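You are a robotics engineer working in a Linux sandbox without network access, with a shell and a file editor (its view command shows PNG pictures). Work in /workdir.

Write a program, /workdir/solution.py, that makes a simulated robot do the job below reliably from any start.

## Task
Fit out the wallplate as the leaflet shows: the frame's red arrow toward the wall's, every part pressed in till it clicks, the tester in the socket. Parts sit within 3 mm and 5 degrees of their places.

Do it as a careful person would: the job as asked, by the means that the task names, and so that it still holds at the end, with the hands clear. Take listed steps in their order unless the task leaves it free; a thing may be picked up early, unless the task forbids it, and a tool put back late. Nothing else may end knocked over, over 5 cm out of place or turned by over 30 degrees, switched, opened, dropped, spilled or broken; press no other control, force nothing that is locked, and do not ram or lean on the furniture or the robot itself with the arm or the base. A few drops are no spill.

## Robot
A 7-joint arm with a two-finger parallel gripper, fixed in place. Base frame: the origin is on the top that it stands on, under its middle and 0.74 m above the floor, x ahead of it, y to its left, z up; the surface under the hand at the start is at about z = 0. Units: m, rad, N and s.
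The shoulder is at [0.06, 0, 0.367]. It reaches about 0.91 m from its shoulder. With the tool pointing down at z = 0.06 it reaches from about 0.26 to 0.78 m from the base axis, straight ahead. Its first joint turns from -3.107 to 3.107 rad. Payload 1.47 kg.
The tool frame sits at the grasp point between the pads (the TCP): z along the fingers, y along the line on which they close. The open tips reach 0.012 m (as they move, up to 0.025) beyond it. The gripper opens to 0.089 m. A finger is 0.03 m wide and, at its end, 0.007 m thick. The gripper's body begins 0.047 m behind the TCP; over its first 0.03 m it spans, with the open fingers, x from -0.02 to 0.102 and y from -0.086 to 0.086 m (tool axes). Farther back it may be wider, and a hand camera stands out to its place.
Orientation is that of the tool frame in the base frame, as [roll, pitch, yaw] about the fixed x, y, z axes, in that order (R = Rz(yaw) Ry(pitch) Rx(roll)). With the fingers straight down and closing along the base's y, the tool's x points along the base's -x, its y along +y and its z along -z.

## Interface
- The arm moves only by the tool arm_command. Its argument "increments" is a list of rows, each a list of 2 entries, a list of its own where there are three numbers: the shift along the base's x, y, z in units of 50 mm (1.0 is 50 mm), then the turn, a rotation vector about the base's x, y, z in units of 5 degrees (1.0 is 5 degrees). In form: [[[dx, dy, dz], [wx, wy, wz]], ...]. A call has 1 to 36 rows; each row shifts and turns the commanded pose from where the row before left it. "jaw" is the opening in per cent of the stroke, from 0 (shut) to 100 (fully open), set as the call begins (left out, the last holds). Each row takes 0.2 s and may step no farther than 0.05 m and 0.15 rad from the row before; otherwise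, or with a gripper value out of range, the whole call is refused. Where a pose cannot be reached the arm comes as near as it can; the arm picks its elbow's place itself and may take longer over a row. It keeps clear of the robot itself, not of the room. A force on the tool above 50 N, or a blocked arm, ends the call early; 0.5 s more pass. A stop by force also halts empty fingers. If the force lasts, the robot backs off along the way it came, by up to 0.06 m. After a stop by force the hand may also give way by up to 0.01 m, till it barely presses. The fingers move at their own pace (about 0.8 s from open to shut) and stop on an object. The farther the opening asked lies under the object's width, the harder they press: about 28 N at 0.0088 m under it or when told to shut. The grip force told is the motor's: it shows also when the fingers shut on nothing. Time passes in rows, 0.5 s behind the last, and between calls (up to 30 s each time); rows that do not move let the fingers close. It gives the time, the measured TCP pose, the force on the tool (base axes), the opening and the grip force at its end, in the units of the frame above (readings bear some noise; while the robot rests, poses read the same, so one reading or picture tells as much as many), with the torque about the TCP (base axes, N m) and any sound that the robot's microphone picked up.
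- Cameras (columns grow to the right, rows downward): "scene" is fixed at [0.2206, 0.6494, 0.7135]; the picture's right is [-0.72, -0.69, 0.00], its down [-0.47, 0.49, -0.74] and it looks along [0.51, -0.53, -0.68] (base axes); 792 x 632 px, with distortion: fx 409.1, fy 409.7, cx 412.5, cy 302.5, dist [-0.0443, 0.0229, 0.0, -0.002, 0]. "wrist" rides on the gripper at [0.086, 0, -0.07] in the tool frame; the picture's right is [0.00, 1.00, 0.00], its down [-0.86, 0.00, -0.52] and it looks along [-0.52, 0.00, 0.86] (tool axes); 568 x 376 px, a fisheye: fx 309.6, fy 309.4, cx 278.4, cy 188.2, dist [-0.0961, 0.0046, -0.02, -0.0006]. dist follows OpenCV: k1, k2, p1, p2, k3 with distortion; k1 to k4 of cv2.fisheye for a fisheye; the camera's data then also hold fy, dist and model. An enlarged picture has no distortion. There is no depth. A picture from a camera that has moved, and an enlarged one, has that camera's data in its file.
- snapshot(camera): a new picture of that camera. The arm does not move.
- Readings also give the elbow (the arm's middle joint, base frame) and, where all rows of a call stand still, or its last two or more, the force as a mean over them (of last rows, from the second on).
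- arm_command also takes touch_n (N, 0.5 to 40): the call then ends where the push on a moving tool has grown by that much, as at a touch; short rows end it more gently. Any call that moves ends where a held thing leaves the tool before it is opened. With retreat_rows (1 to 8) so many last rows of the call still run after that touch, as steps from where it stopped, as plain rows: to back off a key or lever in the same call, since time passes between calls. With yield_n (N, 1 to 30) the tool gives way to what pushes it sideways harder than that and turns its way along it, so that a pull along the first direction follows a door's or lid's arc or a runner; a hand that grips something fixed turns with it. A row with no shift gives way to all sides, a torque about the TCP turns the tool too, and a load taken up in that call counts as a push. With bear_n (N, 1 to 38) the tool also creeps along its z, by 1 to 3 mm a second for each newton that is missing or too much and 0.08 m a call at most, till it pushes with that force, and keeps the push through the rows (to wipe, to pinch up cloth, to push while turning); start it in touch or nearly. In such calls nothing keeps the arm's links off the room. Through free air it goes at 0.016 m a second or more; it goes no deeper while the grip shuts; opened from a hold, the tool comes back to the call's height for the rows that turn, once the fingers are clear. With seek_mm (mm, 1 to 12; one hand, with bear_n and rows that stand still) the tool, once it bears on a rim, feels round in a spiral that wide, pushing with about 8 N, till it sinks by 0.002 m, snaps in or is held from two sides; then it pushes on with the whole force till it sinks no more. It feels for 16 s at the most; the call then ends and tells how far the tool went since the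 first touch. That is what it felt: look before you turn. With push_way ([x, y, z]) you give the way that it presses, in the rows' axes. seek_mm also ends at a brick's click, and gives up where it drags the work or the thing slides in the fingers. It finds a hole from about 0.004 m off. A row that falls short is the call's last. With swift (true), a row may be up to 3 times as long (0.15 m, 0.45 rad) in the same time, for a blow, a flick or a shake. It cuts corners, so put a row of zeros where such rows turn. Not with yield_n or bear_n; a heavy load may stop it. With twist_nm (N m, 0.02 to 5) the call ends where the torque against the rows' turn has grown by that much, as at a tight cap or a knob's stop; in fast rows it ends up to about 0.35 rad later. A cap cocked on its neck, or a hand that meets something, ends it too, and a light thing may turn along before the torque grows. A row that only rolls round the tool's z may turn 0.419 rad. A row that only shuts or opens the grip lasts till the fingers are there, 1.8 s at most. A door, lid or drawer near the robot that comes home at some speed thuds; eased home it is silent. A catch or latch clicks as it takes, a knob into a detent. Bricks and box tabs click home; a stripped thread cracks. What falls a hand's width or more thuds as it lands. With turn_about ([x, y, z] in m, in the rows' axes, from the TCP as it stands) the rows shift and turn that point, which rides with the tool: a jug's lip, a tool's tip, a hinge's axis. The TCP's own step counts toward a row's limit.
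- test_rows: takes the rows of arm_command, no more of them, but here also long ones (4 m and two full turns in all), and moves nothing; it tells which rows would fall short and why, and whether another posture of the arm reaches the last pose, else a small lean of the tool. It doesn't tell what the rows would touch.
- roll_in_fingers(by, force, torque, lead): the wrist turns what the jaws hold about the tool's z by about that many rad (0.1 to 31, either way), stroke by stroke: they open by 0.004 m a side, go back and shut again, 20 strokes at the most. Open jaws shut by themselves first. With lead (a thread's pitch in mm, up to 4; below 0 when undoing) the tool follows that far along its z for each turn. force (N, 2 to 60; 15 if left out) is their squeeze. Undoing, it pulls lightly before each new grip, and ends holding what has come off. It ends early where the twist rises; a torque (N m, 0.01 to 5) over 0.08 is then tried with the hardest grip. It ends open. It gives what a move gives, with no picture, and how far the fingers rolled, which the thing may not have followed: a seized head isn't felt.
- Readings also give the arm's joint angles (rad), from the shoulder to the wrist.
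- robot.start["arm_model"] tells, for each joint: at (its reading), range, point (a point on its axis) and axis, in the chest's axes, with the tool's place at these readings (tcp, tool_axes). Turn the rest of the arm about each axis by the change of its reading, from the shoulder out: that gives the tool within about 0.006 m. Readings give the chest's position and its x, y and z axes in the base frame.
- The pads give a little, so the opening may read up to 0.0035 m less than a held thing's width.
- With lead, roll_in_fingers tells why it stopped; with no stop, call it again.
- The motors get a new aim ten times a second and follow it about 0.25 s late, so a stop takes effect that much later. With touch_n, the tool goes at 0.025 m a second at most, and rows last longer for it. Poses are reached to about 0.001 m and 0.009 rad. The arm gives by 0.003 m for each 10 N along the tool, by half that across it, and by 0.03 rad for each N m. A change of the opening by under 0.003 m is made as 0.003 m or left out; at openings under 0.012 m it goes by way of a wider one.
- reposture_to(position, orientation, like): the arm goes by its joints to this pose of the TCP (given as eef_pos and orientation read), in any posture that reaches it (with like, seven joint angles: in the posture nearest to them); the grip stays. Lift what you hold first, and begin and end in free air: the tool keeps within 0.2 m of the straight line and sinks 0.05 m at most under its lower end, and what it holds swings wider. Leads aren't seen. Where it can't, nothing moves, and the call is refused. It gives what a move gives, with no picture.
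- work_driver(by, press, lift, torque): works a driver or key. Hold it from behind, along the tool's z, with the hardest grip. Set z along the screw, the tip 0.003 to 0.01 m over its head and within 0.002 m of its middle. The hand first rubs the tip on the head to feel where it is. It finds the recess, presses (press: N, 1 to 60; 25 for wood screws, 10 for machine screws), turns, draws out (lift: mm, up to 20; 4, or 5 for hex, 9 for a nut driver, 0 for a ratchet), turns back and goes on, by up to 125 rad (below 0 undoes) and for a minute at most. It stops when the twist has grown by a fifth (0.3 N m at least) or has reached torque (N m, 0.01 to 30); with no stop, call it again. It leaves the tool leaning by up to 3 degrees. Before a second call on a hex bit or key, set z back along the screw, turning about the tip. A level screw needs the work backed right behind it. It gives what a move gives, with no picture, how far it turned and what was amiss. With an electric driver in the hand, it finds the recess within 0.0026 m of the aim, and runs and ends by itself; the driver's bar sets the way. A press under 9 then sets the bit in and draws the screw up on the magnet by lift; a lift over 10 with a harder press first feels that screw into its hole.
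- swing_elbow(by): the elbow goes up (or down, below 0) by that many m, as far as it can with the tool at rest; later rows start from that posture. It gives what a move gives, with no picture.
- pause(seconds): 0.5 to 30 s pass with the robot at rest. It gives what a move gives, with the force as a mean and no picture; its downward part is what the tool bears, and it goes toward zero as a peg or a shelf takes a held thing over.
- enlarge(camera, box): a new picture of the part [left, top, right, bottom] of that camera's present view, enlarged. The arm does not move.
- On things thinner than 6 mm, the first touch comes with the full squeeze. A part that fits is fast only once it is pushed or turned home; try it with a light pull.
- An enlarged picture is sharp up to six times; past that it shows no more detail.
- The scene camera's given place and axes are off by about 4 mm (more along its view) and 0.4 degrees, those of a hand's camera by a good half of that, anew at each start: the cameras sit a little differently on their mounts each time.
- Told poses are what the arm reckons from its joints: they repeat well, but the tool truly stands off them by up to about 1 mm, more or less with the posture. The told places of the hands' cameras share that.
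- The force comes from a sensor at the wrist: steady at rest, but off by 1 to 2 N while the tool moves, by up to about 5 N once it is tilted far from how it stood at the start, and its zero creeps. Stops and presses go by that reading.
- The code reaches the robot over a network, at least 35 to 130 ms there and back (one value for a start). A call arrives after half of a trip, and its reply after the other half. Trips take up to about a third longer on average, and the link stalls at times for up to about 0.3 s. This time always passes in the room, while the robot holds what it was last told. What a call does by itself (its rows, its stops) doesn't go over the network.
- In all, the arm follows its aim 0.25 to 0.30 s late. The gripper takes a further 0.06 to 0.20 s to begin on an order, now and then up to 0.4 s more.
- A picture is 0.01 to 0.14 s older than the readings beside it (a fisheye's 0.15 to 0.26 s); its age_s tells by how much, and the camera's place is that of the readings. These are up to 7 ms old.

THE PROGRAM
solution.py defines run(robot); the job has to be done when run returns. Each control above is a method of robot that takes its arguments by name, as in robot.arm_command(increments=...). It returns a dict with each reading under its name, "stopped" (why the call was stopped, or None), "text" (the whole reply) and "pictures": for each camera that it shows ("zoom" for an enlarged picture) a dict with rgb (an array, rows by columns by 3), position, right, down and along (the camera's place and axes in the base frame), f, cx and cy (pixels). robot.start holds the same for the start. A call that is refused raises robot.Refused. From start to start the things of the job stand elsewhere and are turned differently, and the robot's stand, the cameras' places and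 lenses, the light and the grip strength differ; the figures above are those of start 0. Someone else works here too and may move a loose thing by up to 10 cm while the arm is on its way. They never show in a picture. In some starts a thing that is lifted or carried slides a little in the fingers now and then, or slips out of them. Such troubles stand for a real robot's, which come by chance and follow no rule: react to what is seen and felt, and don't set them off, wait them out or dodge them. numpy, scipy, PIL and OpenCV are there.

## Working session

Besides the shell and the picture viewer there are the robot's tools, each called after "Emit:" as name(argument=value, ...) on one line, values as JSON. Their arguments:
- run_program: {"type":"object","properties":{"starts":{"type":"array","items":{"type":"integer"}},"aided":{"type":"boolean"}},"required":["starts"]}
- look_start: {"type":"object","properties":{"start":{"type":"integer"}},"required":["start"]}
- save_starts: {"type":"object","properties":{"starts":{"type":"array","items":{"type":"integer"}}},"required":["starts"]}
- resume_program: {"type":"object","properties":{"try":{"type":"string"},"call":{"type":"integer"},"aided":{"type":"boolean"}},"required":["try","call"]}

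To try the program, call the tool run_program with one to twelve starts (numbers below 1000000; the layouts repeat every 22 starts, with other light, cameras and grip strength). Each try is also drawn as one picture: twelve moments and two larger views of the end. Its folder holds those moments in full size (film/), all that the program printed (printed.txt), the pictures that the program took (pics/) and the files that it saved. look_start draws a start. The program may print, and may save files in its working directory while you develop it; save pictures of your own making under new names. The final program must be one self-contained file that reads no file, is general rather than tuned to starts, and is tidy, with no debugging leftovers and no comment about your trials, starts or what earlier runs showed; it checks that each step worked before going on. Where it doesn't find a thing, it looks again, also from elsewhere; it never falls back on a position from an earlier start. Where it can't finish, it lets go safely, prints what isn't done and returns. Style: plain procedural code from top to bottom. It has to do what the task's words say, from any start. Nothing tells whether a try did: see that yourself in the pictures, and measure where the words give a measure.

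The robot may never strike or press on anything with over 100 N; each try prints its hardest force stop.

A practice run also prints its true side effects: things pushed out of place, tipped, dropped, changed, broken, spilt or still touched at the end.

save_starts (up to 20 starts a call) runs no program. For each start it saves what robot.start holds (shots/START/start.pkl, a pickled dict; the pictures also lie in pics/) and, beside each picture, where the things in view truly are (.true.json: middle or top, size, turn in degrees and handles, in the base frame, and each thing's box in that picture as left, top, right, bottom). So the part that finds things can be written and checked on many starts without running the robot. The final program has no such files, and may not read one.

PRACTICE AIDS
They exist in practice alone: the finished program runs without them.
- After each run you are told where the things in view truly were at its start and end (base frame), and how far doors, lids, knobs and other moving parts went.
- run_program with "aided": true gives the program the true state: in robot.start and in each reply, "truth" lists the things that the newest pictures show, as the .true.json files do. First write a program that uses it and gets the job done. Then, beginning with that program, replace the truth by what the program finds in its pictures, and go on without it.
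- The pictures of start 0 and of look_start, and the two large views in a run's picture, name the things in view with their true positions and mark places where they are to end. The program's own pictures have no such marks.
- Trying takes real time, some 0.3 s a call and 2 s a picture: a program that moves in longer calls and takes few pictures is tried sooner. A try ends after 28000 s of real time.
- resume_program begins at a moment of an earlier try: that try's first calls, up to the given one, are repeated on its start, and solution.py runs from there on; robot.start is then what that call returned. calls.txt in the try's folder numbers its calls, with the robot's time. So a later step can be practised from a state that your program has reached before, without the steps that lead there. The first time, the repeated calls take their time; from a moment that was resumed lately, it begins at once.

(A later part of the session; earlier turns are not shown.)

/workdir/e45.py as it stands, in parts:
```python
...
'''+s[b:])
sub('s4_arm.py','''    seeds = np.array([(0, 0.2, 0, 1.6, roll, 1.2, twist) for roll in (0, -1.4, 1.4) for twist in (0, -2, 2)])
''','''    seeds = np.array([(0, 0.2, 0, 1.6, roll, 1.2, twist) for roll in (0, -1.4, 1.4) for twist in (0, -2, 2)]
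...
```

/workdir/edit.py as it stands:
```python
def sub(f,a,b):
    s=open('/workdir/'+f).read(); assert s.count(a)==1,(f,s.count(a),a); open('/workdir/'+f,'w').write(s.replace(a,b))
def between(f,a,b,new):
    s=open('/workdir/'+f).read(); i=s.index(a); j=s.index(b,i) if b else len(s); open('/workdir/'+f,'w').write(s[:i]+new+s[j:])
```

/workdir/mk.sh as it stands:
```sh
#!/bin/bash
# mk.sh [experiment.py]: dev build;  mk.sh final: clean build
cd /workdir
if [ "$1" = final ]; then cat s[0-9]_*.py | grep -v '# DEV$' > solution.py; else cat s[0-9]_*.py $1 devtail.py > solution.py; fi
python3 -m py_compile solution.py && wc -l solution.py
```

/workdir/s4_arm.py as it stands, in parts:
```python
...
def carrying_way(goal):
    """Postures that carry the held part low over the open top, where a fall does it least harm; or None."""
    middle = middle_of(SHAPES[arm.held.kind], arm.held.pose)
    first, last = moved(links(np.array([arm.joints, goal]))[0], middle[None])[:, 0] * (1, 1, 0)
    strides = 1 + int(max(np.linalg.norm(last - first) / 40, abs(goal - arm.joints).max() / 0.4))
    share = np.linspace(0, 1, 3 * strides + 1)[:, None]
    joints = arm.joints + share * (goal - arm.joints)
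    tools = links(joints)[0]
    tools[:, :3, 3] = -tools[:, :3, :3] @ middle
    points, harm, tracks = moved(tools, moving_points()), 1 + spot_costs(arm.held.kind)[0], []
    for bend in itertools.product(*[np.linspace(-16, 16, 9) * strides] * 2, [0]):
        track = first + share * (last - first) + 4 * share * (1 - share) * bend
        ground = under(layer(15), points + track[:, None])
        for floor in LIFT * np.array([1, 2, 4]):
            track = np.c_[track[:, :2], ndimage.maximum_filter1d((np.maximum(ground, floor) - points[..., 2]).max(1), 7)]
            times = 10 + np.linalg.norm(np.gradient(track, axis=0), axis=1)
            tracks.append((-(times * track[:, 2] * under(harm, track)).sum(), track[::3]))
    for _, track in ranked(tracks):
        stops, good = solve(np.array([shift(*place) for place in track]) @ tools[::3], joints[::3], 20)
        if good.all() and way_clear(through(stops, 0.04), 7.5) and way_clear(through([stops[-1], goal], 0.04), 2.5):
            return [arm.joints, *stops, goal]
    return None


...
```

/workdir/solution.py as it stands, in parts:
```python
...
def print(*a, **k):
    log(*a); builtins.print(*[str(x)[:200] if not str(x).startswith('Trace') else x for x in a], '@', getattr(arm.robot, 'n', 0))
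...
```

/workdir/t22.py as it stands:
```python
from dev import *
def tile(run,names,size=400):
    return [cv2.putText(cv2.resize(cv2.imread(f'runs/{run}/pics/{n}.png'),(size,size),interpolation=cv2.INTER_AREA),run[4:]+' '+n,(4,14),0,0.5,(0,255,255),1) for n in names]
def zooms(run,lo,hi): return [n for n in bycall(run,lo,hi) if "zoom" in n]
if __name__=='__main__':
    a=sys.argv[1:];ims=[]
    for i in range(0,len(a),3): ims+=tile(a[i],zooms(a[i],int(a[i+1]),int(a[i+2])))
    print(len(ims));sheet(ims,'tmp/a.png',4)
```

View /workdir/tmp/a.png

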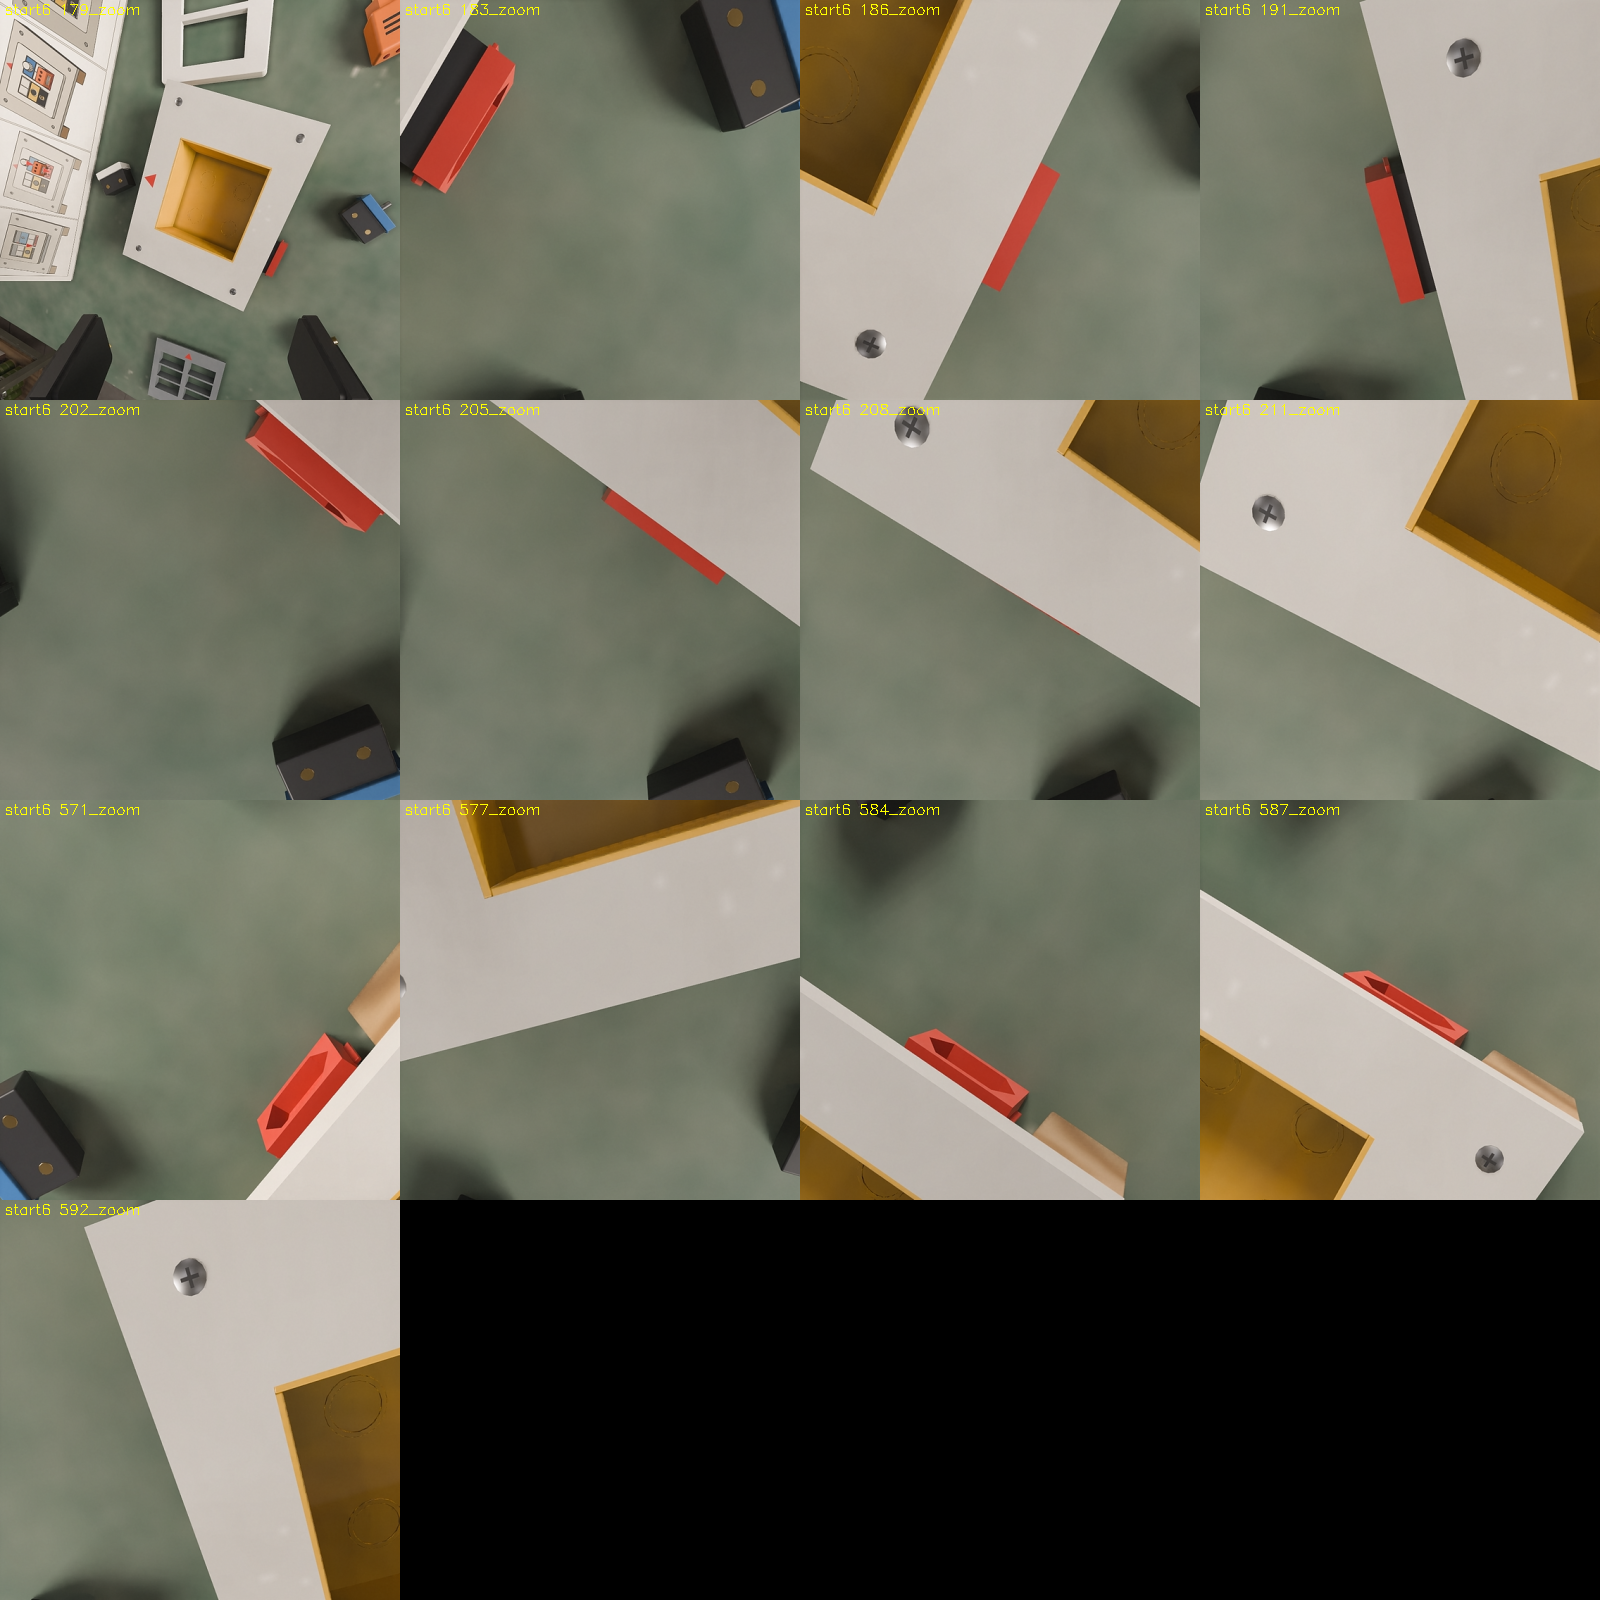

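```bash
cd /workdir && grep -h "picked" runs/04[23]_start*/log.txt | awk '{print $NF}' | sort -n | awk '{a[NR]=$1} END{print NR; for(i=1;i<=14;i++) printf "%s ",a[i]; print ""}'; grep -A4 "picked 31.9" runs/045_start8/log.txt | tr -s ' '; grep -B2 -A4 "picked 46.9" runs/045_start13/log.txt | tr -s ' '; python t22.py 045_start8 176 201 045_start13 243 269; sed -n '/^def refine/,/^def /p;/^def edges_seen/,/^def /p' s2_vision.py
```

```text
580
0.0 0.0 0.0 0.6 0.62 0.65 0.65 0.67 0.68 0.7 0.71 0.71 0.72 0.72 
 picked 31.9 of 31.9 [-0.1 -0.1 0.6] bias [0. 0. 0.] [-0. 0. -0.] 0.0
GOT IT
 hold 0.94 [-1. -0. 1.1] [-0.2 0.2 0.4]
 set [ 0.3 -0.1 -0.8]
END call 201 t 283 cpu 30
shove yellow 0 38.358513
 last 0.99 [ 0.1 0.3 -0. ]
 picked 46.9 of 46.9 [-0.5 1. 0.3] bias [-0.6 0.2 1.6] [ 0. 0.7 -0. ] 0.98
 hold 0.99 [-0.2 -0.1 0.4] [ 0. -0.2 0. ]
 set [0.3 0.2 0.2]
exposure 18 [ -0.6 -118.3 -21.1]
 survey 8
--
 move False 4.7 lean 30 56 gap 56.9 [352. 232. 22.]
 last 0.9 [ 0.2 -0.1 -0. ]
 picked 46.9 of 46.9 [ 0.7 0.4 -0.7] bias [-0.1 0.1 0. ] [-0. 0. 0.] 0.0
GOT IT
 hold 0.98 [-0.9 -0.1 1.9] [ 0.1 -0.4 -0.6]
 set [ 0.3 -0.3 -1.1]
END call 269 t 396 cpu 51
8
def edges_seen(pic, body, T, known):
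    """The body's edge points that should show in a picture, and how plainly."""
    eye = eye_of(pic)
    rays = moved(T, body.marks) - eye
    reach = np.linalg.norm(rays, axis=1)
    aside = 0.15 * unit(np.cross(body.runs @ T[:3, :3].T, rays))
    (far1, paint1, face1), (far2, paint2, face2) = (cast(body, T, eye, unit(rays + s * aside)) for s in both(1))
    crease = (body.faces[face1, :3] * body.faces[face2, :3]).sum(1) < 0.5
    weight = np.where(paint1 != paint2, 1.0, np.where((abs(far1 - far2) > 2) | crease, 0.4, 0))
    index = np.flatnonzero((weight > 0) & (abs(np.minimum(far1, far2) - reach) < 0.9)
                           & pixels(pic, rays + eye)[1])
    cover = np.minimum(cast_all(known, eye, unit(rays[index]))[0], behind_hand(pic, unit(rays[index])))
    index = index[cover > reach[index] - 3]
    return index, weight[index]


def find_edges(pic, image, body, T, index, scope):
def refine(pics, body, T, known, slack, scopes, axes=np.eye(3), calibrate=False):
    """Fits a pose to the pictures' edges, within ever smaller scopes. Slack is how far it may shift and turn.

    Gives the pose and the share of its outline that lies on an edge. Can fit the camera's mount as well.
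    """
    pivot = pose(axes, middle_of(body, T))
    slack = np.array([*slack, 2.5, 2.5, 4, 0.3, 0.3, 0.3] if calibrate else slack, float)
    images = [np.log(blurred(pic, 1) + 20) for pic in pics]

    def state(x):
        return pivot @ nudge(x[:6]) @ inverse(pivot) @ T, nudge(x[6:]) if calibrate else eyes.fix

    def misses(x):
        at, fix = state(x)
        return np.concatenate([((pixels(pic, moved(at, body.marks[index]), fix)[0] - spot) * normal).sum(1)
                               for pic, index, _, spot, normal, _ in seen])

    x = np.zeros(len(slack))
    for scope in scopes:
        at, eyes.fix = state(x)
        seen = []
        for pic, image in zip(pics, images):
            index, weight = edges_seen(pic, body, at, known)
            if len(index) > 10:
                seen.append((pic, index, weight, *find_edges(pic, image, body, at, index, scope)))
        if not seen:
            return T, 0.0
        weight, clear = (np.concatenate([entry[k] for entry in seen]) for k in (2, 5))
        miss = misses(x)
        slopes = np.array([(misses(x + 0.1 * e) - miss) / 0.1 for e in np.eye(len(x))]).T
        for _ in range(4):
            trust = 8 * weight * clear / (1 + (3 * miss / scope) ** 2) ** 2
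            step = np.linalg.solve(slopes.T * trust @ slopes + np.diag(slack ** -2),
                                   -slopes.T @ (trust * miss) - x / slack ** 2)
            x, miss = x + step, miss + slopes @ step
    at, eyes.fix = state(x)
    return at, (clear & (abs(miss) < 0.5))[weight == 1].sum() / ((weight == 1).sum() + 1)


def grounded(body, T):
```

View /workdir/tmp/a.png

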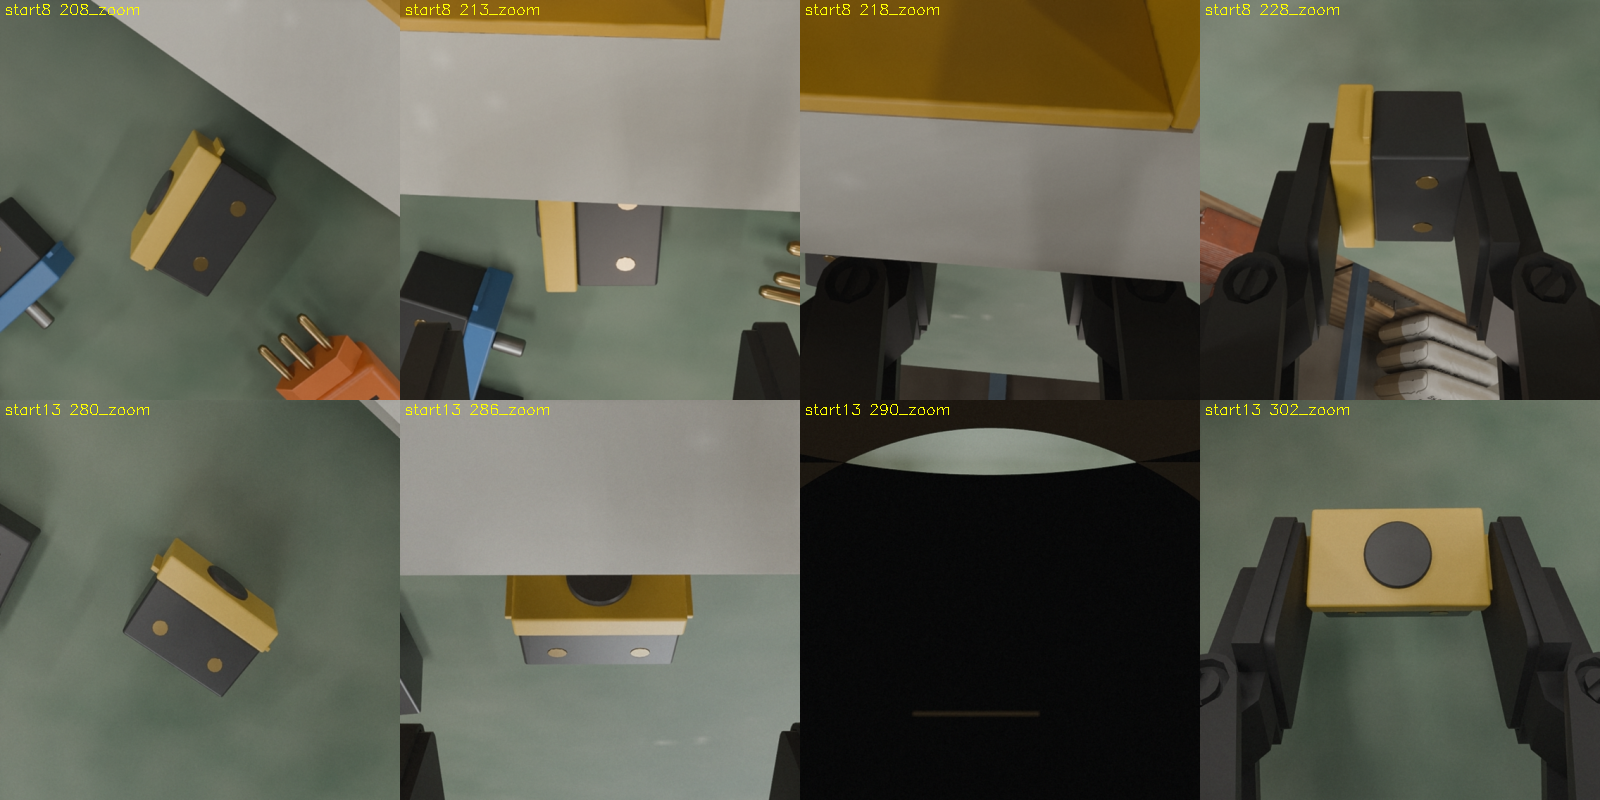

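```bash
cd /workdir && ./mk.sh final && mkdir -p bak46 && cp s[0-9]_*.py solution.py bak46/ && awk 'length>120{print FILENAME": "FNR": "length}' solution.py; grep -n "DEV\|log(\|hook\|checkpoint\|open(\|pickle\|truth" solution.py; python - <<'E'
import ast,builtins,re,collections
src=open('/workdir/solution.py').read();t=ast.parse(src)
top=set()
for n in t.body:
    if isinstance(n,ast.FunctionDef): top.add(n.name)
    elif isinstance(n,(ast.Import,ast.ImportFrom)): top|={a.asname or a.name for a in n.names}
    elif isinstance(n,ast.Assign): top|={x.id for tg in n.targets for x in ast.walk(tg) if isinstance(x,ast.Name)}
loads=collections.Counter(x.id for x in ast.walk(t) if isinstance(x,ast.Name) and isinstance(x.ctx,ast.Load))
print('unused top',[n for n in top if not loads[n]])
for f in t.body:
    if isinstance(f,ast.FunctionDef):
        st={x.id for x in ast.walk(f) if isinstance(x,ast.Name) and isinstance(x.ctx,ast.Store)}|{a.arg for a in ast.walk(f) if isinstance(a,ast.arg)}|{g.name for g in ast.walk(f) if isinstance(g,ast.FunctionDef) and g is not f}|{h.name for h in ast.walk(f) if isinstance(h,ast.ExceptHandler) and h.name}
        ld={x.id for x in ast.walk(f) if isinstance(x,ast.Name) and isinstance(x.ctx,ast.Load)}
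        u=[n for n in ld if n not in st|top and not hasattr(builtins,n)];v=[n for n in st if n not in ld and n!='_']
        if u or v: print(f.name,'undefined',u,'unused',v)
names=[n.name for n in t.body if isinstance(n,ast.FunctionDef)];print('dups',[n for n in names if names.count(n)>1])
E
head -30 solution.py; grep -n "#" solution.py | cut -c1-160
```

```text
1841 solution.py
solution.py: 910: 121
290:    green = np.log(rgb) @ [-0.5, 1, -0.5]
298:    logs = np.log(rgb / eyes.white.astype(np.float32) + 0.06)
427:    images = [np.log(blurred(pic, 1) + 20) for pic in pics]
494:    reds = np.log(sample(blurred(pic, 1.5), pixels(pic, moved(T, np.array([spots], float)))[0])[0, :, 0] + 10)
579:    steps = abs(np.diff(np.log(rgb[:, :, 1:].sum(-1) + 20))).max(-1)
unused top []
dups []
"""Fits out the wallplate: frame, six modules, cover, tester and knob.

Lengths are in mm, and poses are 4 x 4 matrices in the base frame. The wall's own frame has
x to the right, y along its red arrow and z up from its face. Parts are found by matching
their shapes to the hand camera's pictures, and moves are planned over a height map.
"""
import itertools
from functools import lru_cache
from types import SimpleNamespace

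import cv2
import numpy as np
from scipy import ndimage
from scipy.spatial import ConvexHull
from scipy.spatial.transform import Rotation


# ---------------------------------------------------------------- geometry

inverse = np.linalg.inv
X, Y, Z = np.eye(3)
UP = Z


def unit(v):
    return np.asarray(v) / np.linalg.norm(v, axis=-1, keepdims=True)


def pose(axes, place=(0, 0, 0)):
    T = np.eye(4)
18:# ---------------------------------------------------------------- geometry
68:# ---------------------------------------------------------------- shapes
70:# Each paint: its range of warmth, its greenness at both ends of that, and its range of brightness.
71:# All are logarithms of the colour against white.
244:# ---------------------------------------------------------------- seeing
583:# ---------------------------------------------------------------- the map of the room
594:# Former holds the paints as they were when the work on the present part began.
760:# ---------------------------------------------------------------- the arm
769:# Whim is how much chance enters the choice of views and grasps, so that one that failed is not taken for ever.
770:# Balked are the tool poses that the fingers set out for and did not get to.
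1039:# ---------------------------------------------------------------- choosing grasps and moves
1319:# ---------------------------------------------------------------- finding things
1528:# ---------------------------------------------------------------- handling
1699:# ---------------------------------------------------------------- the job
```

```bash
cd /workdir && python - <<'E'
from edit import sub
sub('s4_arm.py','''            track = np.c_[track[:, :2], ndimage.maximum_filter1d((np.maximum(ground, floor) - points[..., 2]).max(1), 7)]
''','''            lowest = (np.maximum(ground, floor) - points[..., 2]).max(1)
            track = np.c_[track[:, :2], ndimage.maximum_filter1d(lowest, 7)]
''')
E
./mk.sh final && cp s[0-9]_*.py solution.py bak46/ && awk 'length>120{print FILENAME": "FNR": "length}' solution.py; python -c "import solution" && md5sum solution.py
```

```text
1842 solution.py
5449034c4a343adf84877ac2baf98c4c  solution.py
```

Emit:
run_program(starts=[138,139,140,141,142,143,144,145,146,147,148,149])

```text
start 138: the program ran to its end; ended at 1322 s after 901 calls; force stops 0; side effects: none; picture: runs/046_start138/film.png
truly, at the start (base frame, m): grey support frame middle [0.684, 0.37, 0.006], turned 144.0 degrees; white switch module middle [0.648, 0.056, 0.011], turned -6.0 degrees; white switch module middle [0.231, -0.012, 0.011], turned 122.0 degrees; blue dimmer module middle [0.383, 0.232, 0.012], turned -75.0 degrees; yellow bell push module middle [0.824, 0.272, 0.011], turned -72.0 degrees; black aerial module middle [0.477, 0.361, 0.012], turned -85.0 degrees; red socket module middle [0.583, 0.312, 0.011], turned 178.0 degrees; white cover plate middle [0.453, -0.037, 0.006], turned -117.0 degrees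; white dimmer knob middle [0.323, -0.08, 0.008], turned -53.0 degrees; orange socket tester middle [0.316, 0.065, 0.011], turned 176.0 degrees
truly, at the end (base frame, m): grey support frame middle [0.53, 0.148, 0.049], turned -136.0 degrees; white switch module middle [0.565, 0.148, 0.048], turned 45.0 degrees; white switch module middle [0.512, 0.131, 0.048], turned 45.0 degrees; blue dimmer module middle [0.529, 0.114, 0.054], turned 45.0 degrees; yellow bell push module middle [0.548, 0.166, 0.049], turned 45.0 degrees; black aerial module middle [0.531, 0.183, 0.053], turned 44.0 degrees; red socket module middle [0.495, 0.148, 0.048], turned -135.0 degrees; white cover plate middle [0.53, 0.148, 0.058], turned -135.0 degrees; white dimmer knob middle [0.529, 0.114, 0.073], turned 50.0 degrees; orange socket tester middle [0.496, 0.149, 0.069], turned -135.0 degrees; leaflet middle [0.734, -0.061, 0.133], turned -136.0 degrees; pressure gauge middle [0.237, -0.152, 0.023], turned -135.0 degrees; blue adaptor middle [0.29, -0.219, 0.021], turned -135.0 degrees
Trouble with the black part: the black part slipped out of the fingers.
Trouble with the yellow part: the yellow part slipped out of the fingers.
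The wallplate is fitted out.

start 139: the program ran to its end; ended at 1355 s after 954 calls; force stops 0; side effects: none; picture: runs/046_start139/film.png
truly, at the start (base frame, m): grey support frame middle [0.684, 0.297, 0.006], turned -141.0 degrees; white switch module middle [0.534, 0.557, 0.011], turned -163.0 degrees; white switch module middle [0.287, 0.128, 0.011], turned -98.0 degrees; blue dimmer module middle [0.357, 0.233, 0.012], turned -128.0 degrees; yellow bell push module middle [0.663, 0.43, 0.011], turned 133.0 degrees; black aerial module middle [0.547, 0.442, 0.012], turned -129.0 degrees; red socket module middle [0.651, 0.135, 0.011], turned 0.0 degrees; white cover plate middle [0.409, -0.026, 0.006], turned -110.0 degrees; white dimmer knob middle [0.358, -0.158, 0.008], turned 180.0 degrees; orange socket tester middle [0.421, 0.302, 0.011], turned 127.0 degrees; leaflet middle [0.703, -0.024, 0.133], turned -135.0 degrees; blue adaptor middle [0.255, -0.184, 0.021], turned -135.0 degrees; long brown pipe middle [0.202, -0.237, 0.043], turned -135.0 degrees; pressure gauge middle [0.202, -0.117, 0.023], turned -135.0 degrees; short brown pipe middle [0.149, -0.184, 0.026], turned -135.0 degrees
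truly, at the end (base frame, m): white switch module middle [0.477, 0.166, 0.048], turned 45.0 degrees; white switch module middle [0.53, 0.184, 0.048], turned 45.0 degrees; blue dimmer module middle [0.494, 0.149, 0.054], turned 45.0 degrees; yellow bell push module middle [0.513, 0.202, 0.049], turned 45.0 degrees; black aerial module middle [0.495, 0.219, 0.053], turned -135.0 degrees; red socket module middle [0.46, 0.184, 0.048], turned -135.0 degrees; white cover plate middle [0.495, 0.184, 0.058], turned 45.0 degrees; white dimmer knob middle [0.494, 0.149, 0.073], turned -130.0 degrees; orange socket tester middle [0.46, 0.184, 0.069], turned -135.0 degrees; leaflet middle [0.703, -0.024, 0.133], turned -135.0 degrees; pressure gauge middle [0.202, -0.117, 0.023], turned -135.0 degrees
Trouble with the black part: the black part slipped out of the fingers.
Trouble with the tester part: the tester part would not go into its seat.
The wallplate is fitted out.

start 140: the program ran to its end; ended at 1936 s after 1294 calls; force stops 0; side effects: none; picture: runs/046_start140/film.png
truly, at the start (base frame, m): grey support frame middle [0.774, 0.251, 0.006], turned -49.0 degrees; white switch module middle [0.742, 0.373, 0.011], turned 167.0 degrees; white switch module middle [0.508, 0.037, 0.011], turned -29.0 degrees; blue dimmer module middle [0.45, 0.317, 0.012], turned -53.0 degrees; yellow bell push module middle [0.644, 0.289, 0.011], turned -52.0 degrees; black aerial module middle [0.641, 0.386, 0.012], turned -60.0 degrees; red socket module middle [0.406, 0.376, 0.011], turned 108.0 degrees; white cover plate middle [0.402, -0.079, 0.006], turned 146.0 degrees; white dimmer knob middle [0.387, 0.094, 0.008], turned -75.0 degrees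; orange socket tester middle [0.38, 0.213, 0.011], turned -59.0 degrees; pressure gauge middle [0.272, -0.117, 0.023], turned -135.0 degrees; leaflet middle [0.791, -0.002, 0.133], turned -136.0 degrees; white test cap middle [0.198, -0.064, 0.013], turned -135.0 degrees; blue adaptor middle [0.325, -0.184, 0.021], turned -135.0 degrees
truly, at the end (base frame, m): white switch module middle [0.548, 0.166, 0.048], turned 45.0 degrees; white switch module middle [0.601, 0.185, 0.048], turned 45.0 degrees; blue dimmer module middle [0.565, 0.149, 0.054], turned 45.0 degrees; yellow bell push module middle [0.583, 0.202, 0.049], turned 45.0 degrees; black aerial module middle [0.566, 0.219, 0.053], turned 46.0 degrees; red socket module middle [0.531, 0.183, 0.048], turned -135.0 degrees; white cover plate middle [0.566, 0.184, 0.058], turned -134.0 degrees; white dimmer knob middle [0.565, 0.149, 0.073], turned -85.0 degrees; orange socket tester middle [0.531, 0.183, 0.069], turned -135.0 degrees; leaflet middle [0.791, -0.002, 0.133], turned -136.0 degrees; pressure gauge middle [0.272, -0.117, 0.023], turned -135.0 degrees
Trouble with the frame part: the frame part slipped out of the fingers.
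Trouble with the yellow part: the yellow part slipped out of the fingers.
Trouble with the yellow part: the yellow part slipped out of the fingers.
Trouble with the yellow part: the yellow part slipped out of the fingers.
Trouble with the white part: the fingers were stopped on their way to the white part.
Trouble with the white part: the white part slipped out of the fingers.
The wallplate is fitted out.

start 141: the program ran to its end; ended at 130 s after 99 calls; force stops 0; side effects: none; picture: runs/046_start141/film.png
truly, at the start (base frame, m): grey support frame middle [0.359, 0.228, 0.006], turned -18.0 degrees; white switch module middle [0.547, 0.426, 0.011], turned 83.0 degrees; white switch module middle [0.571, 0.031, 0.011], turned 147.0 degrees; blue dimmer module middle [0.274, 0.106, 0.012], turned 89.0 degrees; yellow bell push module middle [0.621, 0.244, 0.011], turned 129.0 degrees; black aerial module middle [0.698, 0.207, 0.012], turned -168.0 degrees; red socket module middle [0.668, 0.082, 0.011], turned 11.0 degrees; white cover plate middle [0.374, -0.157, 0.006], turned -48.0 degrees; white dimmer knob middle [0.565, -0.048, 0.008], turned 51.0 degrees; orange socket tester middle [0.399, -0.009, 0.011], turned -122.0 degrees
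truly, at the end (base frame, m): white switch module middle [0.547, 0.426, 0.011], turned 83.0 degrees; white switch module middle [0.571, 0.031, 0.011], turned 147.0 degrees; blue dimmer module middle [0.274, 0.106, 0.012], turned 89.0 degrees; yellow bell push module middle [0.621, 0.244, 0.011], turned 129.0 degrees; black aerial module middle [0.698, 0.207, 0.012], turned -168.0 degrees; red socket module middle [0.668, 0.082, 0.011], turned 11.0 degrees; white cover plate middle [0.374, -0.157, 0.006], turned -48.0 degrees; white dimmer knob middle [0.565, -0.048, 0.008], turned 51.0 degrees; orange socket tester middle [0.399, -0.009, 0.011], turned -122.0 degrees; blue adaptor middle [0.255, -0.255, 0.021], turned -135.0 degrees; long brown pipe middle [0.202, -0.308, 0.043], turned -135.0 degrees; leaflet middle [0.703, -0.095, 0.133], turned -135.0 degrees; pressure gauge middle [0.202, -0.187, 0.023], turned -135.0 degrees
Trouble with the wall: the wall is nowhere to be seen.
Trouble with the wall: the wall is nowhere to be seen.
Trouble with the wall: the wall is nowhere to be seen.
Stopped: the wall was not found. Not fitted: frame, black, yellow, white, red, white, blue, cover, tester, knob

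start 142: the program ran to its end; ended at 1223 s after 807 calls; force stops 0; side effects: none; picture: runs/046_start142/film.png
truly, at the start (base frame, m): grey support frame middle [0.591, -0.333, 0.006], turned -158.0 degrees; white switch module middle [0.643, -0.067, 0.011], turned -161.0 degrees; white switch module middle [0.197, -0.146, 0.011], turned -140.0 degrees; blue dimmer module middle [0.347, -0.391, 0.012], turned 99.0 degrees; yellow bell push module middle [0.707, -0.399, 0.011], turned 20.0 degrees; black aerial module middle [0.467, -0.16, 0.012], turned 22.0 degrees; red socket module middle [0.314, -0.116, 0.011], turned 54.0 degrees; white cover plate middle [0.114, -0.379, 0.006], turned 86.0 degrees; white dimmer knob middle [0.235, -0.279, 0.008], turned 83.0 degrees; orange socket tester middle [0.413, -0.062, 0.011], turned -4.0 degrees; leaflet middle [0.409, -0.546, 0.133], turned 178.0 degrees; pressure gauge middle [-0.04, -0.275, 0.023], turned 180.0 degrees
truly, at the end (base frame, m): grey support frame middle [0.38, -0.27, 0.049], turned -180.0 degrees; white switch module middle [0.405, -0.294, 0.048], turned 180.0 degrees; white switch module middle [0.355, -0.27, 0.048], turned 0.0 degrees; blue dimmer module middle [0.355, -0.294, 0.054], turned 0.0 degrees; yellow bell push module middle [0.405, -0.27, 0.049], turned 0.0 degrees; black aerial module middle [0.405, -0.246, 0.053], turned 0.0 degrees; red socket module middle [0.355, -0.246, 0.048], turned -180.0 degrees; white cover plate middle [0.38, -0.27, 0.058], turned -180.0 degrees; white dimmer knob middle [0.355, -0.294, 0.073], turned 120.0 degrees; orange socket tester middle [0.355, -0.246, 0.069], turned -180.0 degrees; leaflet middle [0.409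, -0.546, 0.133], turned 178.0 degrees; pressure gauge middle [-0.04, -0.275, 0.023], turned 180.0 degrees; blue adaptor middle [-0.05, -0.36, 0.021], turned 180.0 degrees
The wallplate is fitted out.

start 143: the program ran to its end; ended at 1401 s after 924 calls; force stops 0; side effects: none; picture: runs/046_start143/film.png
truly, at the start (base frame, m): grey support frame middle [0.553, 0.316, 0.006], turned 39.0 degrees; white switch module middle [0.717, 0.284, 0.011], turned 156.0 degrees; white switch module middle [0.267, 0.155, 0.011], turned -30.0 degrees; blue dimmer module middle [0.335, 0.05, 0.012], turned -93.0 degrees; yellow bell push module middle [0.686, 0.186, 0.011], turned -29.0 degrees; black aerial module middle [0.592, 0.048, 0.012], turned 33.0 degrees; red socket module middle [0.754, 0.217, 0.011], turned -178.0 degrees; white cover plate middle [0.41, -0.137, 0.006], turned -34.0 degrees; white dimmer knob middle [0.372, -0.02, 0.008], turned 42.0 degrees; orange socket tester middle [0.47, 0.103, 0.015], turned -144.0 degrees
truly, at the end (base frame, m): white switch module middle [0.477, 0.096, 0.048], turned -135.0 degrees; white switch module middle [0.53, 0.114, 0.048], turned 46.0 degrees; blue dimmer module middle [0.494, 0.078, 0.054], turned 45.0 degrees; yellow bell push module middle [0.513, 0.131, 0.049], turned 45.0 degrees; black aerial module middle [0.495, 0.148, 0.053], turned 45.0 degrees; red socket module middle [0.46, 0.113, 0.048], turned -135.0 degrees; white cover plate middle [0.495, 0.113, 0.058], turned 45.0 degrees; white dimmer knob middle [0.494, 0.078, 0.073], turned 47.0 degrees; orange socket tester middle [0.46, 0.113, 0.069], turned -135.0 degrees; leaflet middle [0.707, -0.104,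 0.133], turned -135.0 degrees; pressure gauge middle [0.202, -0.187, 0.023], turned -135.0 degrees
The wallplate is fitted out.

start 144: the program ran to its end; ended at 2217 s after 1429 calls; force stops 0; side effects: none; picture: runs/046_start144/film.png
truly, at the start (base frame, m): grey support frame middle [0.573, -0.289, 0.006], turned -151.0 degrees; white switch module middle [0.469, -0.107, 0.011], turned -14.0 degrees; white switch module middle [0.283, -0.081, 0.011], turned -111.0 degrees; blue dimmer module middle [0.389, -0.163, 0.012], turned -38.0 degrees; yellow bell push module middle [0.686, -0.444, 0.011], turned 116.0 degrees; black aerial module middle [0.558, -0.038, 0.012], turned 77.0 degrees; red socket module middle [0.372, -0.398, 0.011], turned 147.0 degrees; white cover plate middle [0.17, -0.338, 0.006], turned 173.0 degrees; white dimmer knob middle [0.326, -0.14, 0.008], turned 144.0 degrees; orange socket tester middle [0.037, -0.184, 0.011], turned 1.0 degrees; leaflet middle [0.418, -0.55, 0.133], turned -178.0 degrees; pressure gauge middle [-0.04, -0.275, 0.023], turned 180.0 degrees; blue adaptor middle [-0.05, -0.36, 0.021], turned 180.0 degrees
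truly, at the end (base frame, m): grey support frame middle [0.38, -0.27, 0.049], turned 180.0 degrees; white switch module middle [0.355, -0.27, 0.048], turned 0.0 degrees; white switch module middle [0.405, -0.295, 0.048], turned 180.0 degrees; blue dimmer module middle [0.355, -0.294, 0.054], turned 0.0 degrees; yellow bell push module middle [0.405, -0.27, 0.049], turned 0.0 degrees; black aerial module middle [0.405, -0.246, 0.053], turned 1.0 degrees; red socket module middle [0.355, -0.246, 0.048], turned -180.0 degrees; white cover plate middle [0.38, -0.27, 0.058], turned -180.0 degrees; white dimmer knob middle [0.355, -0.294, 0.073], turned 142.0 degrees; orange socket tester middle [0.355, -0.246, 0.069], turned -180.0 degrees; leaflet middle [0.418, -0.55, 0.133], turned -178.0 degrees; pressure gauge middle [-0.04, -0.275, 0.023], turned 180.0 degrees
Trouble with the black part: the black part slipped out of the fingers.
Trouble with the yellow part: the yellow part slipped out of the fingers.
Trouble with the red part: the red part slipped out of the fingers.
Trouble with the red part: the red part is not where it was left.
Trouble with the blue part: the blue part slipped out of the fingers.
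Trouble with the tester part: the tester part would not go into its seat.
The wallplate is fitted out.

start 145: the program ran to its end; ended at 1046 s after 726 calls; force stops 0; side effects: none; picture: runs/046_start145/film.png
truly, at the start (base frame, m): grey support frame middle [0.667, 0.198, 0.006], turned -43.0 degrees; white switch module middle [0.69, 0.332, 0.011], turned -125.0 degrees; white switch module middle [0.399, -0.051, 0.011], turned 75.0 degrees; blue dimmer module middle [0.432, 0.315, 0.012], turned 136.0 degrees; yellow bell push module middle [0.47, 0.263, 0.011], turned 45.0 degrees; black aerial module middle [0.562, 0.454, 0.012], turned -40.0 degrees; red socket module middle [0.603, 0.278, 0.011], turned -155.0 degrees; white cover plate middle [0.328, -0.154, 0.006], turned -42.0 degrees; white dimmer knob middle [0.345, -0.018, 0.008], turned -4.0 degrees; orange socket tester middle [0.317, 0.058, 0.011], turned 23.0 degrees; leaflet middle [0.633, -0.15, 0.133], turned -138.0 degrees; pressure gauge middle [0.202, -0.187, 0.023], turned -135.0 degrees; blue adaptor middle [0.255, -0.254, 0.021], turned -135.0 degrees; long brown pipe middle [0.202, -0.308, 0.043], turned -135.0 degrees
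truly, at the end (base frame, m): white switch module middle [0.53, 0.113, 0.048], turned -135.0 degrees; white switch module middle [0.477, 0.096, 0.048], turned 45.0 degrees; blue dimmer module middle [0.494, 0.078, 0.054], turned 45.0 degrees; yellow bell push module middle [0.513, 0.131, 0.049], turned 45.0 degrees; black aerial module middle [0.496, 0.148, 0.053], turned 45.0 degrees; red socket module middle [0.46, 0.113, 0.048], turned -135.0 degrees; white cover plate middle [0.495, 0.113, 0.058], turned -135.0 degrees; white dimmer knob middle [0.494, 0.078, 0.073], turned 37.0 degrees; orange socket tester middle [0.46, 0.113, 0.069], turned -135.0 degrees; leaflet middle [0.633, -0.15, 0.133], turned -138.0 degrees; pressure gauge middle [0.202, -0.187, 0.023], turned -135.0 degrees
The wallplate is fitted out.

start 146: the program ran to its end; ended at 1094 s after 775 calls; force stops 0; side effects: none; picture: runs/046_start146/film.png
truly, at the start (base frame, m): grey support frame middle [0.732, 0.196, 0.006], turned -23.0 degrees; white switch module middle [0.735, 0.389, 0.011], turned 33.0 degrees; white switch module middle [0.271, 0.061, 0.011], turned 162.0 degrees; blue dimmer module middle [0.365, 0.268, 0.012], turned -99.0 degrees; yellow bell push module middle [0.634, 0.419, 0.011], turned 158.0 degrees; black aerial module middle [0.622, 0.269, 0.012], turned 105.0 degrees; red socket module middle [0.442, 0.284, 0.011], turned 143.0 degrees; white cover plate middle [0.412, -0.084, 0.006], turned -123.0 degrees; white dimmer knob middle [0.35, 0.086, 0.008], turned 34.0 degrees; orange socket tester middle [0.19, -0.008, 0.011], turned -5.0 degrees
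truly, at the end (base frame, m): white switch module middle [0.565, 0.149, 0.048], turned 45.0 degrees; white switch module middle [0.513, 0.131, 0.048], turned 45.0 degrees; blue dimmer module middle [0.53, 0.114, 0.054], turned 45.0 degrees; yellow bell push module middle [0.548, 0.166, 0.049], turned 45.0 degrees; black aerial module middle [0.531, 0.183, 0.053], turned 46.0 degrees; red socket module middle [0.495, 0.148, 0.048], turned -135.0 degrees; white cover plate middle [0.53, 0.148, 0.058], turned -135.0 degrees; white dimmer knob middle [0.53, 0.114, 0.073], turned -15.0 degrees; orange socket tester middle [0.495, 0.148, 0.069], turned -135.0 degrees; leaflet middle [0.745, -0.058, 0.133], turned -135.0 degrees; pressure gauge middle [0.237, -0.152, 0.023], turned -135.0 degrees
The wallplate is fitted out.

start 147: the program ran to its end; ended at 1063 s after 754 calls; force stops 0; side effects: none; picture: runs/046_start147/film.png
truly, at the start (base frame, m): grey support frame middle [0.819, 0.328, 0.006], turned 99.0 degrees; white switch module middle [0.569, 0.484, 0.011], turned -50.0 degrees; white switch module middle [0.382, 0.271, 0.011], turned 111.0 degrees; blue dimmer module middle [0.258, 0.098, 0.012], turned 38.0 degrees; yellow bell push module middle [0.488, 0.439, 0.011], turned -54.0 degrees; black aerial module middle [0.438, 0.345, 0.012], turned -165.0 degrees; red socket module middle [0.696, 0.445, 0.011], turned 51.0 degrees; white cover plate middle [0.505, -0.025, 0.006], turned -130.0 degrees; white dimmer knob middle [0.448, 0.241, 0.008], turned 90.0 degrees; orange socket tester middle [0.435, 0.09, 0.011], turned 170.0 degrees
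truly, at the end (base frame, m): grey support frame middle [0.601, 0.219, 0.049], turned -135.0 degrees; white switch module middle [0.636, 0.22, 0.048], turned 45.0 degrees; white switch module middle [0.583, 0.202, 0.048], turned 45.0 degrees; blue dimmer module middle [0.601, 0.184, 0.054], turned 45.0 degrees; yellow bell push module middle [0.619, 0.237, 0.049], turned 45.0 degrees; black aerial module middle [0.602, 0.254, 0.053], turned 44.0 degrees; red socket module middle [0.566, 0.219, 0.048], turned -135.0 degrees; white cover plate middle [0.601, 0.219, 0.058], turned -135.0 degrees; white dimmer knob middle [0.601, 0.184, 0.073], turned 93.0 degrees; orange socket tester middle [0.566, 0.219, 0.069], turned -135.0 degrees; leaflet middle [0.777, -0.025, 0.133], turned -136.0 degrees; pressure gauge middle [0.308, -0.081, 0.023], turned -135.0 degrees; blue adaptor middle [0.361, -0.148, 0.021], turned -135.0 degrees
The wallplate is fitted out.

start 148: the program ran to its end; ended at 1153 s after 782 calls; force stops 0; side effects: none; picture: runs/046_start148/film.png
truly, at the start (base frame, m): grey support frame middle [0.686, 0.26, 0.006], turned 119.0 degrees; white switch module middle [0.582, 0.402, 0.011], turned 87.0 degrees; white switch module middle [0.563, -0.003, 0.011], turned 31.0 degrees; blue dimmer module middle [0.375, 0.206, 0.012], turned 163.0 degrees; yellow bell push module middle [0.635, 0.07, 0.011], turned 76.0 degrees; black aerial module middle [0.484, 0.362, 0.012], turned 45.0 degrees; red socket module middle [0.774, 0.333, 0.011], turned 42.0 degrees; white cover plate middle [0.385, -0.117, 0.006], turned 40.0 degrees; white dimmer knob middle [0.294, 0.098, 0.008], turned 32.0 degrees; orange socket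 tester middle [0.332, 0.27, 0.011], turned 155.0 degrees; leaflet middle [0.739, -0.047, 0.133], turned -135.0 degrees; pressure gauge middle [0.237, -0.152, 0.023], turned -135.0 degrees; blue adaptor middle [0.29, -0.219, 0.021], turned -135.0 degrees; long brown pipe middle [0.237, -0.272, 0.043], turned -135.0 degrees; white test cap middle [0.163, -0.099, 0.013], turned -135.0 degrees; short brown pipe middle [0.184, -0.219, 0.026], turned -135.0 degrees
truly, at the end (base frame, m): white switch module middle [0.513, 0.131, 0.048], turned 45.0 degrees; white switch module middle [0.565, 0.149, 0.048], turned 45.0 degrees; blue dimmer module middle [0.53, 0.114, 0.054], turned 45.0 degrees; yellow bell push module middle [0.548, 0.166, 0.049], turned 45.0 degrees; black aerial module middle [0.531, 0.184, 0.053], turned 45.0 degrees; red socket module middle [0.495, 0.148, 0.048], turned -135.0 degrees; white cover plate middle [0.53, 0.149, 0.058], turned 45.0 degrees; white dimmer knob middle [0.53, 0.114, 0.073], turned 23.0 degrees; orange socket tester middle [0.495, 0.148, 0.069], turned -135.0 degrees; leaflet middle [0.739, -0.047, 0.133], turned -135.0 degrees; pressure gauge middle [0.237, -0.152, 0.023], turned -135.0 degrees
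The wallplate is fitted out.

start 149: the program ran to its end; ended at 1221 s after 841 calls; force stops 0; side effects: none; picture: runs/046_start149/film.png
truly, at the start (base frame, m): grey support frame middle [0.703, 0.21, 0.006], turned -71.0 degrees; white switch module middle [0.722, 0.365, 0.011], turned 120.0 degrees; white switch module middle [0.408, 0.095, 0.011], turned 15.0 degrees; blue dimmer module middle [0.227, 0.082, 0.012], turned -177.0 degrees; yellow bell push module middle [0.808, 0.271, 0.011], turned 109.0 degrees; black aerial module middle [0.609, 0.281, 0.012], turned -114.0 degrees; red socket module middle [0.41, 0.375, 0.011], turned 15.0 degrees; white cover plate middle [0.471, -0.154, 0.006], turned -110.0 degrees; white dimmer knob middle [0.392, 0.19, 0.008], turned 64.0 degrees; orange socket tester middle [0.604, 0.055, 0.011], turned 63.0 degrees; pressure gauge middle [0.237, -0.152, 0.023], turned -135.0 degrees; leaflet middle [0.789, 0.011, 0.133], turned -136.0 degrees; blue adaptor middle [0.29, -0.219, 0.021], turned -135.0 degrees; white test cap middle [0.163, -0.099, 0.013], turned -135.0 degrees; long brown pipe middle [0.237, -0.272, 0.043], turned -135.0 degrees
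truly, at the end (base frame, m): grey support frame middle [0.53, 0.149, 0.049], turned -135.0 degrees; white switch module middle [0.565, 0.149, 0.048], turned 45.0 degrees; white switch module middle [0.513, 0.131, 0.048], turned 45.0 degrees; blue dimmer module middle [0.53, 0.114, 0.054], turned 45.0 degrees; yellow bell push module middle [0.548, 0.166, 0.049], turned 45.0 degrees; black aerial module middle [0.531, 0.184, 0.053], turned 45.0 degrees; red socket module middle [0.495, 0.148, 0.048], turned -135.0 degrees; white cover plate middle [0.53, 0.149, 0.058], turned -135.0 degrees; white dimmer knob middle [0.53, 0.114, 0.073], turned 15.0 degrees; orange socket tester middle [0.495, 0.148, 0.069], turned -135.0 degrees; leaflet middle [0.789, 0.011, 0.133], turned -136.0 degrees; pressure gauge middle [0.237, -0.152, 0.023], turned -135.0 degrees
The wallplate is fitted out.
```

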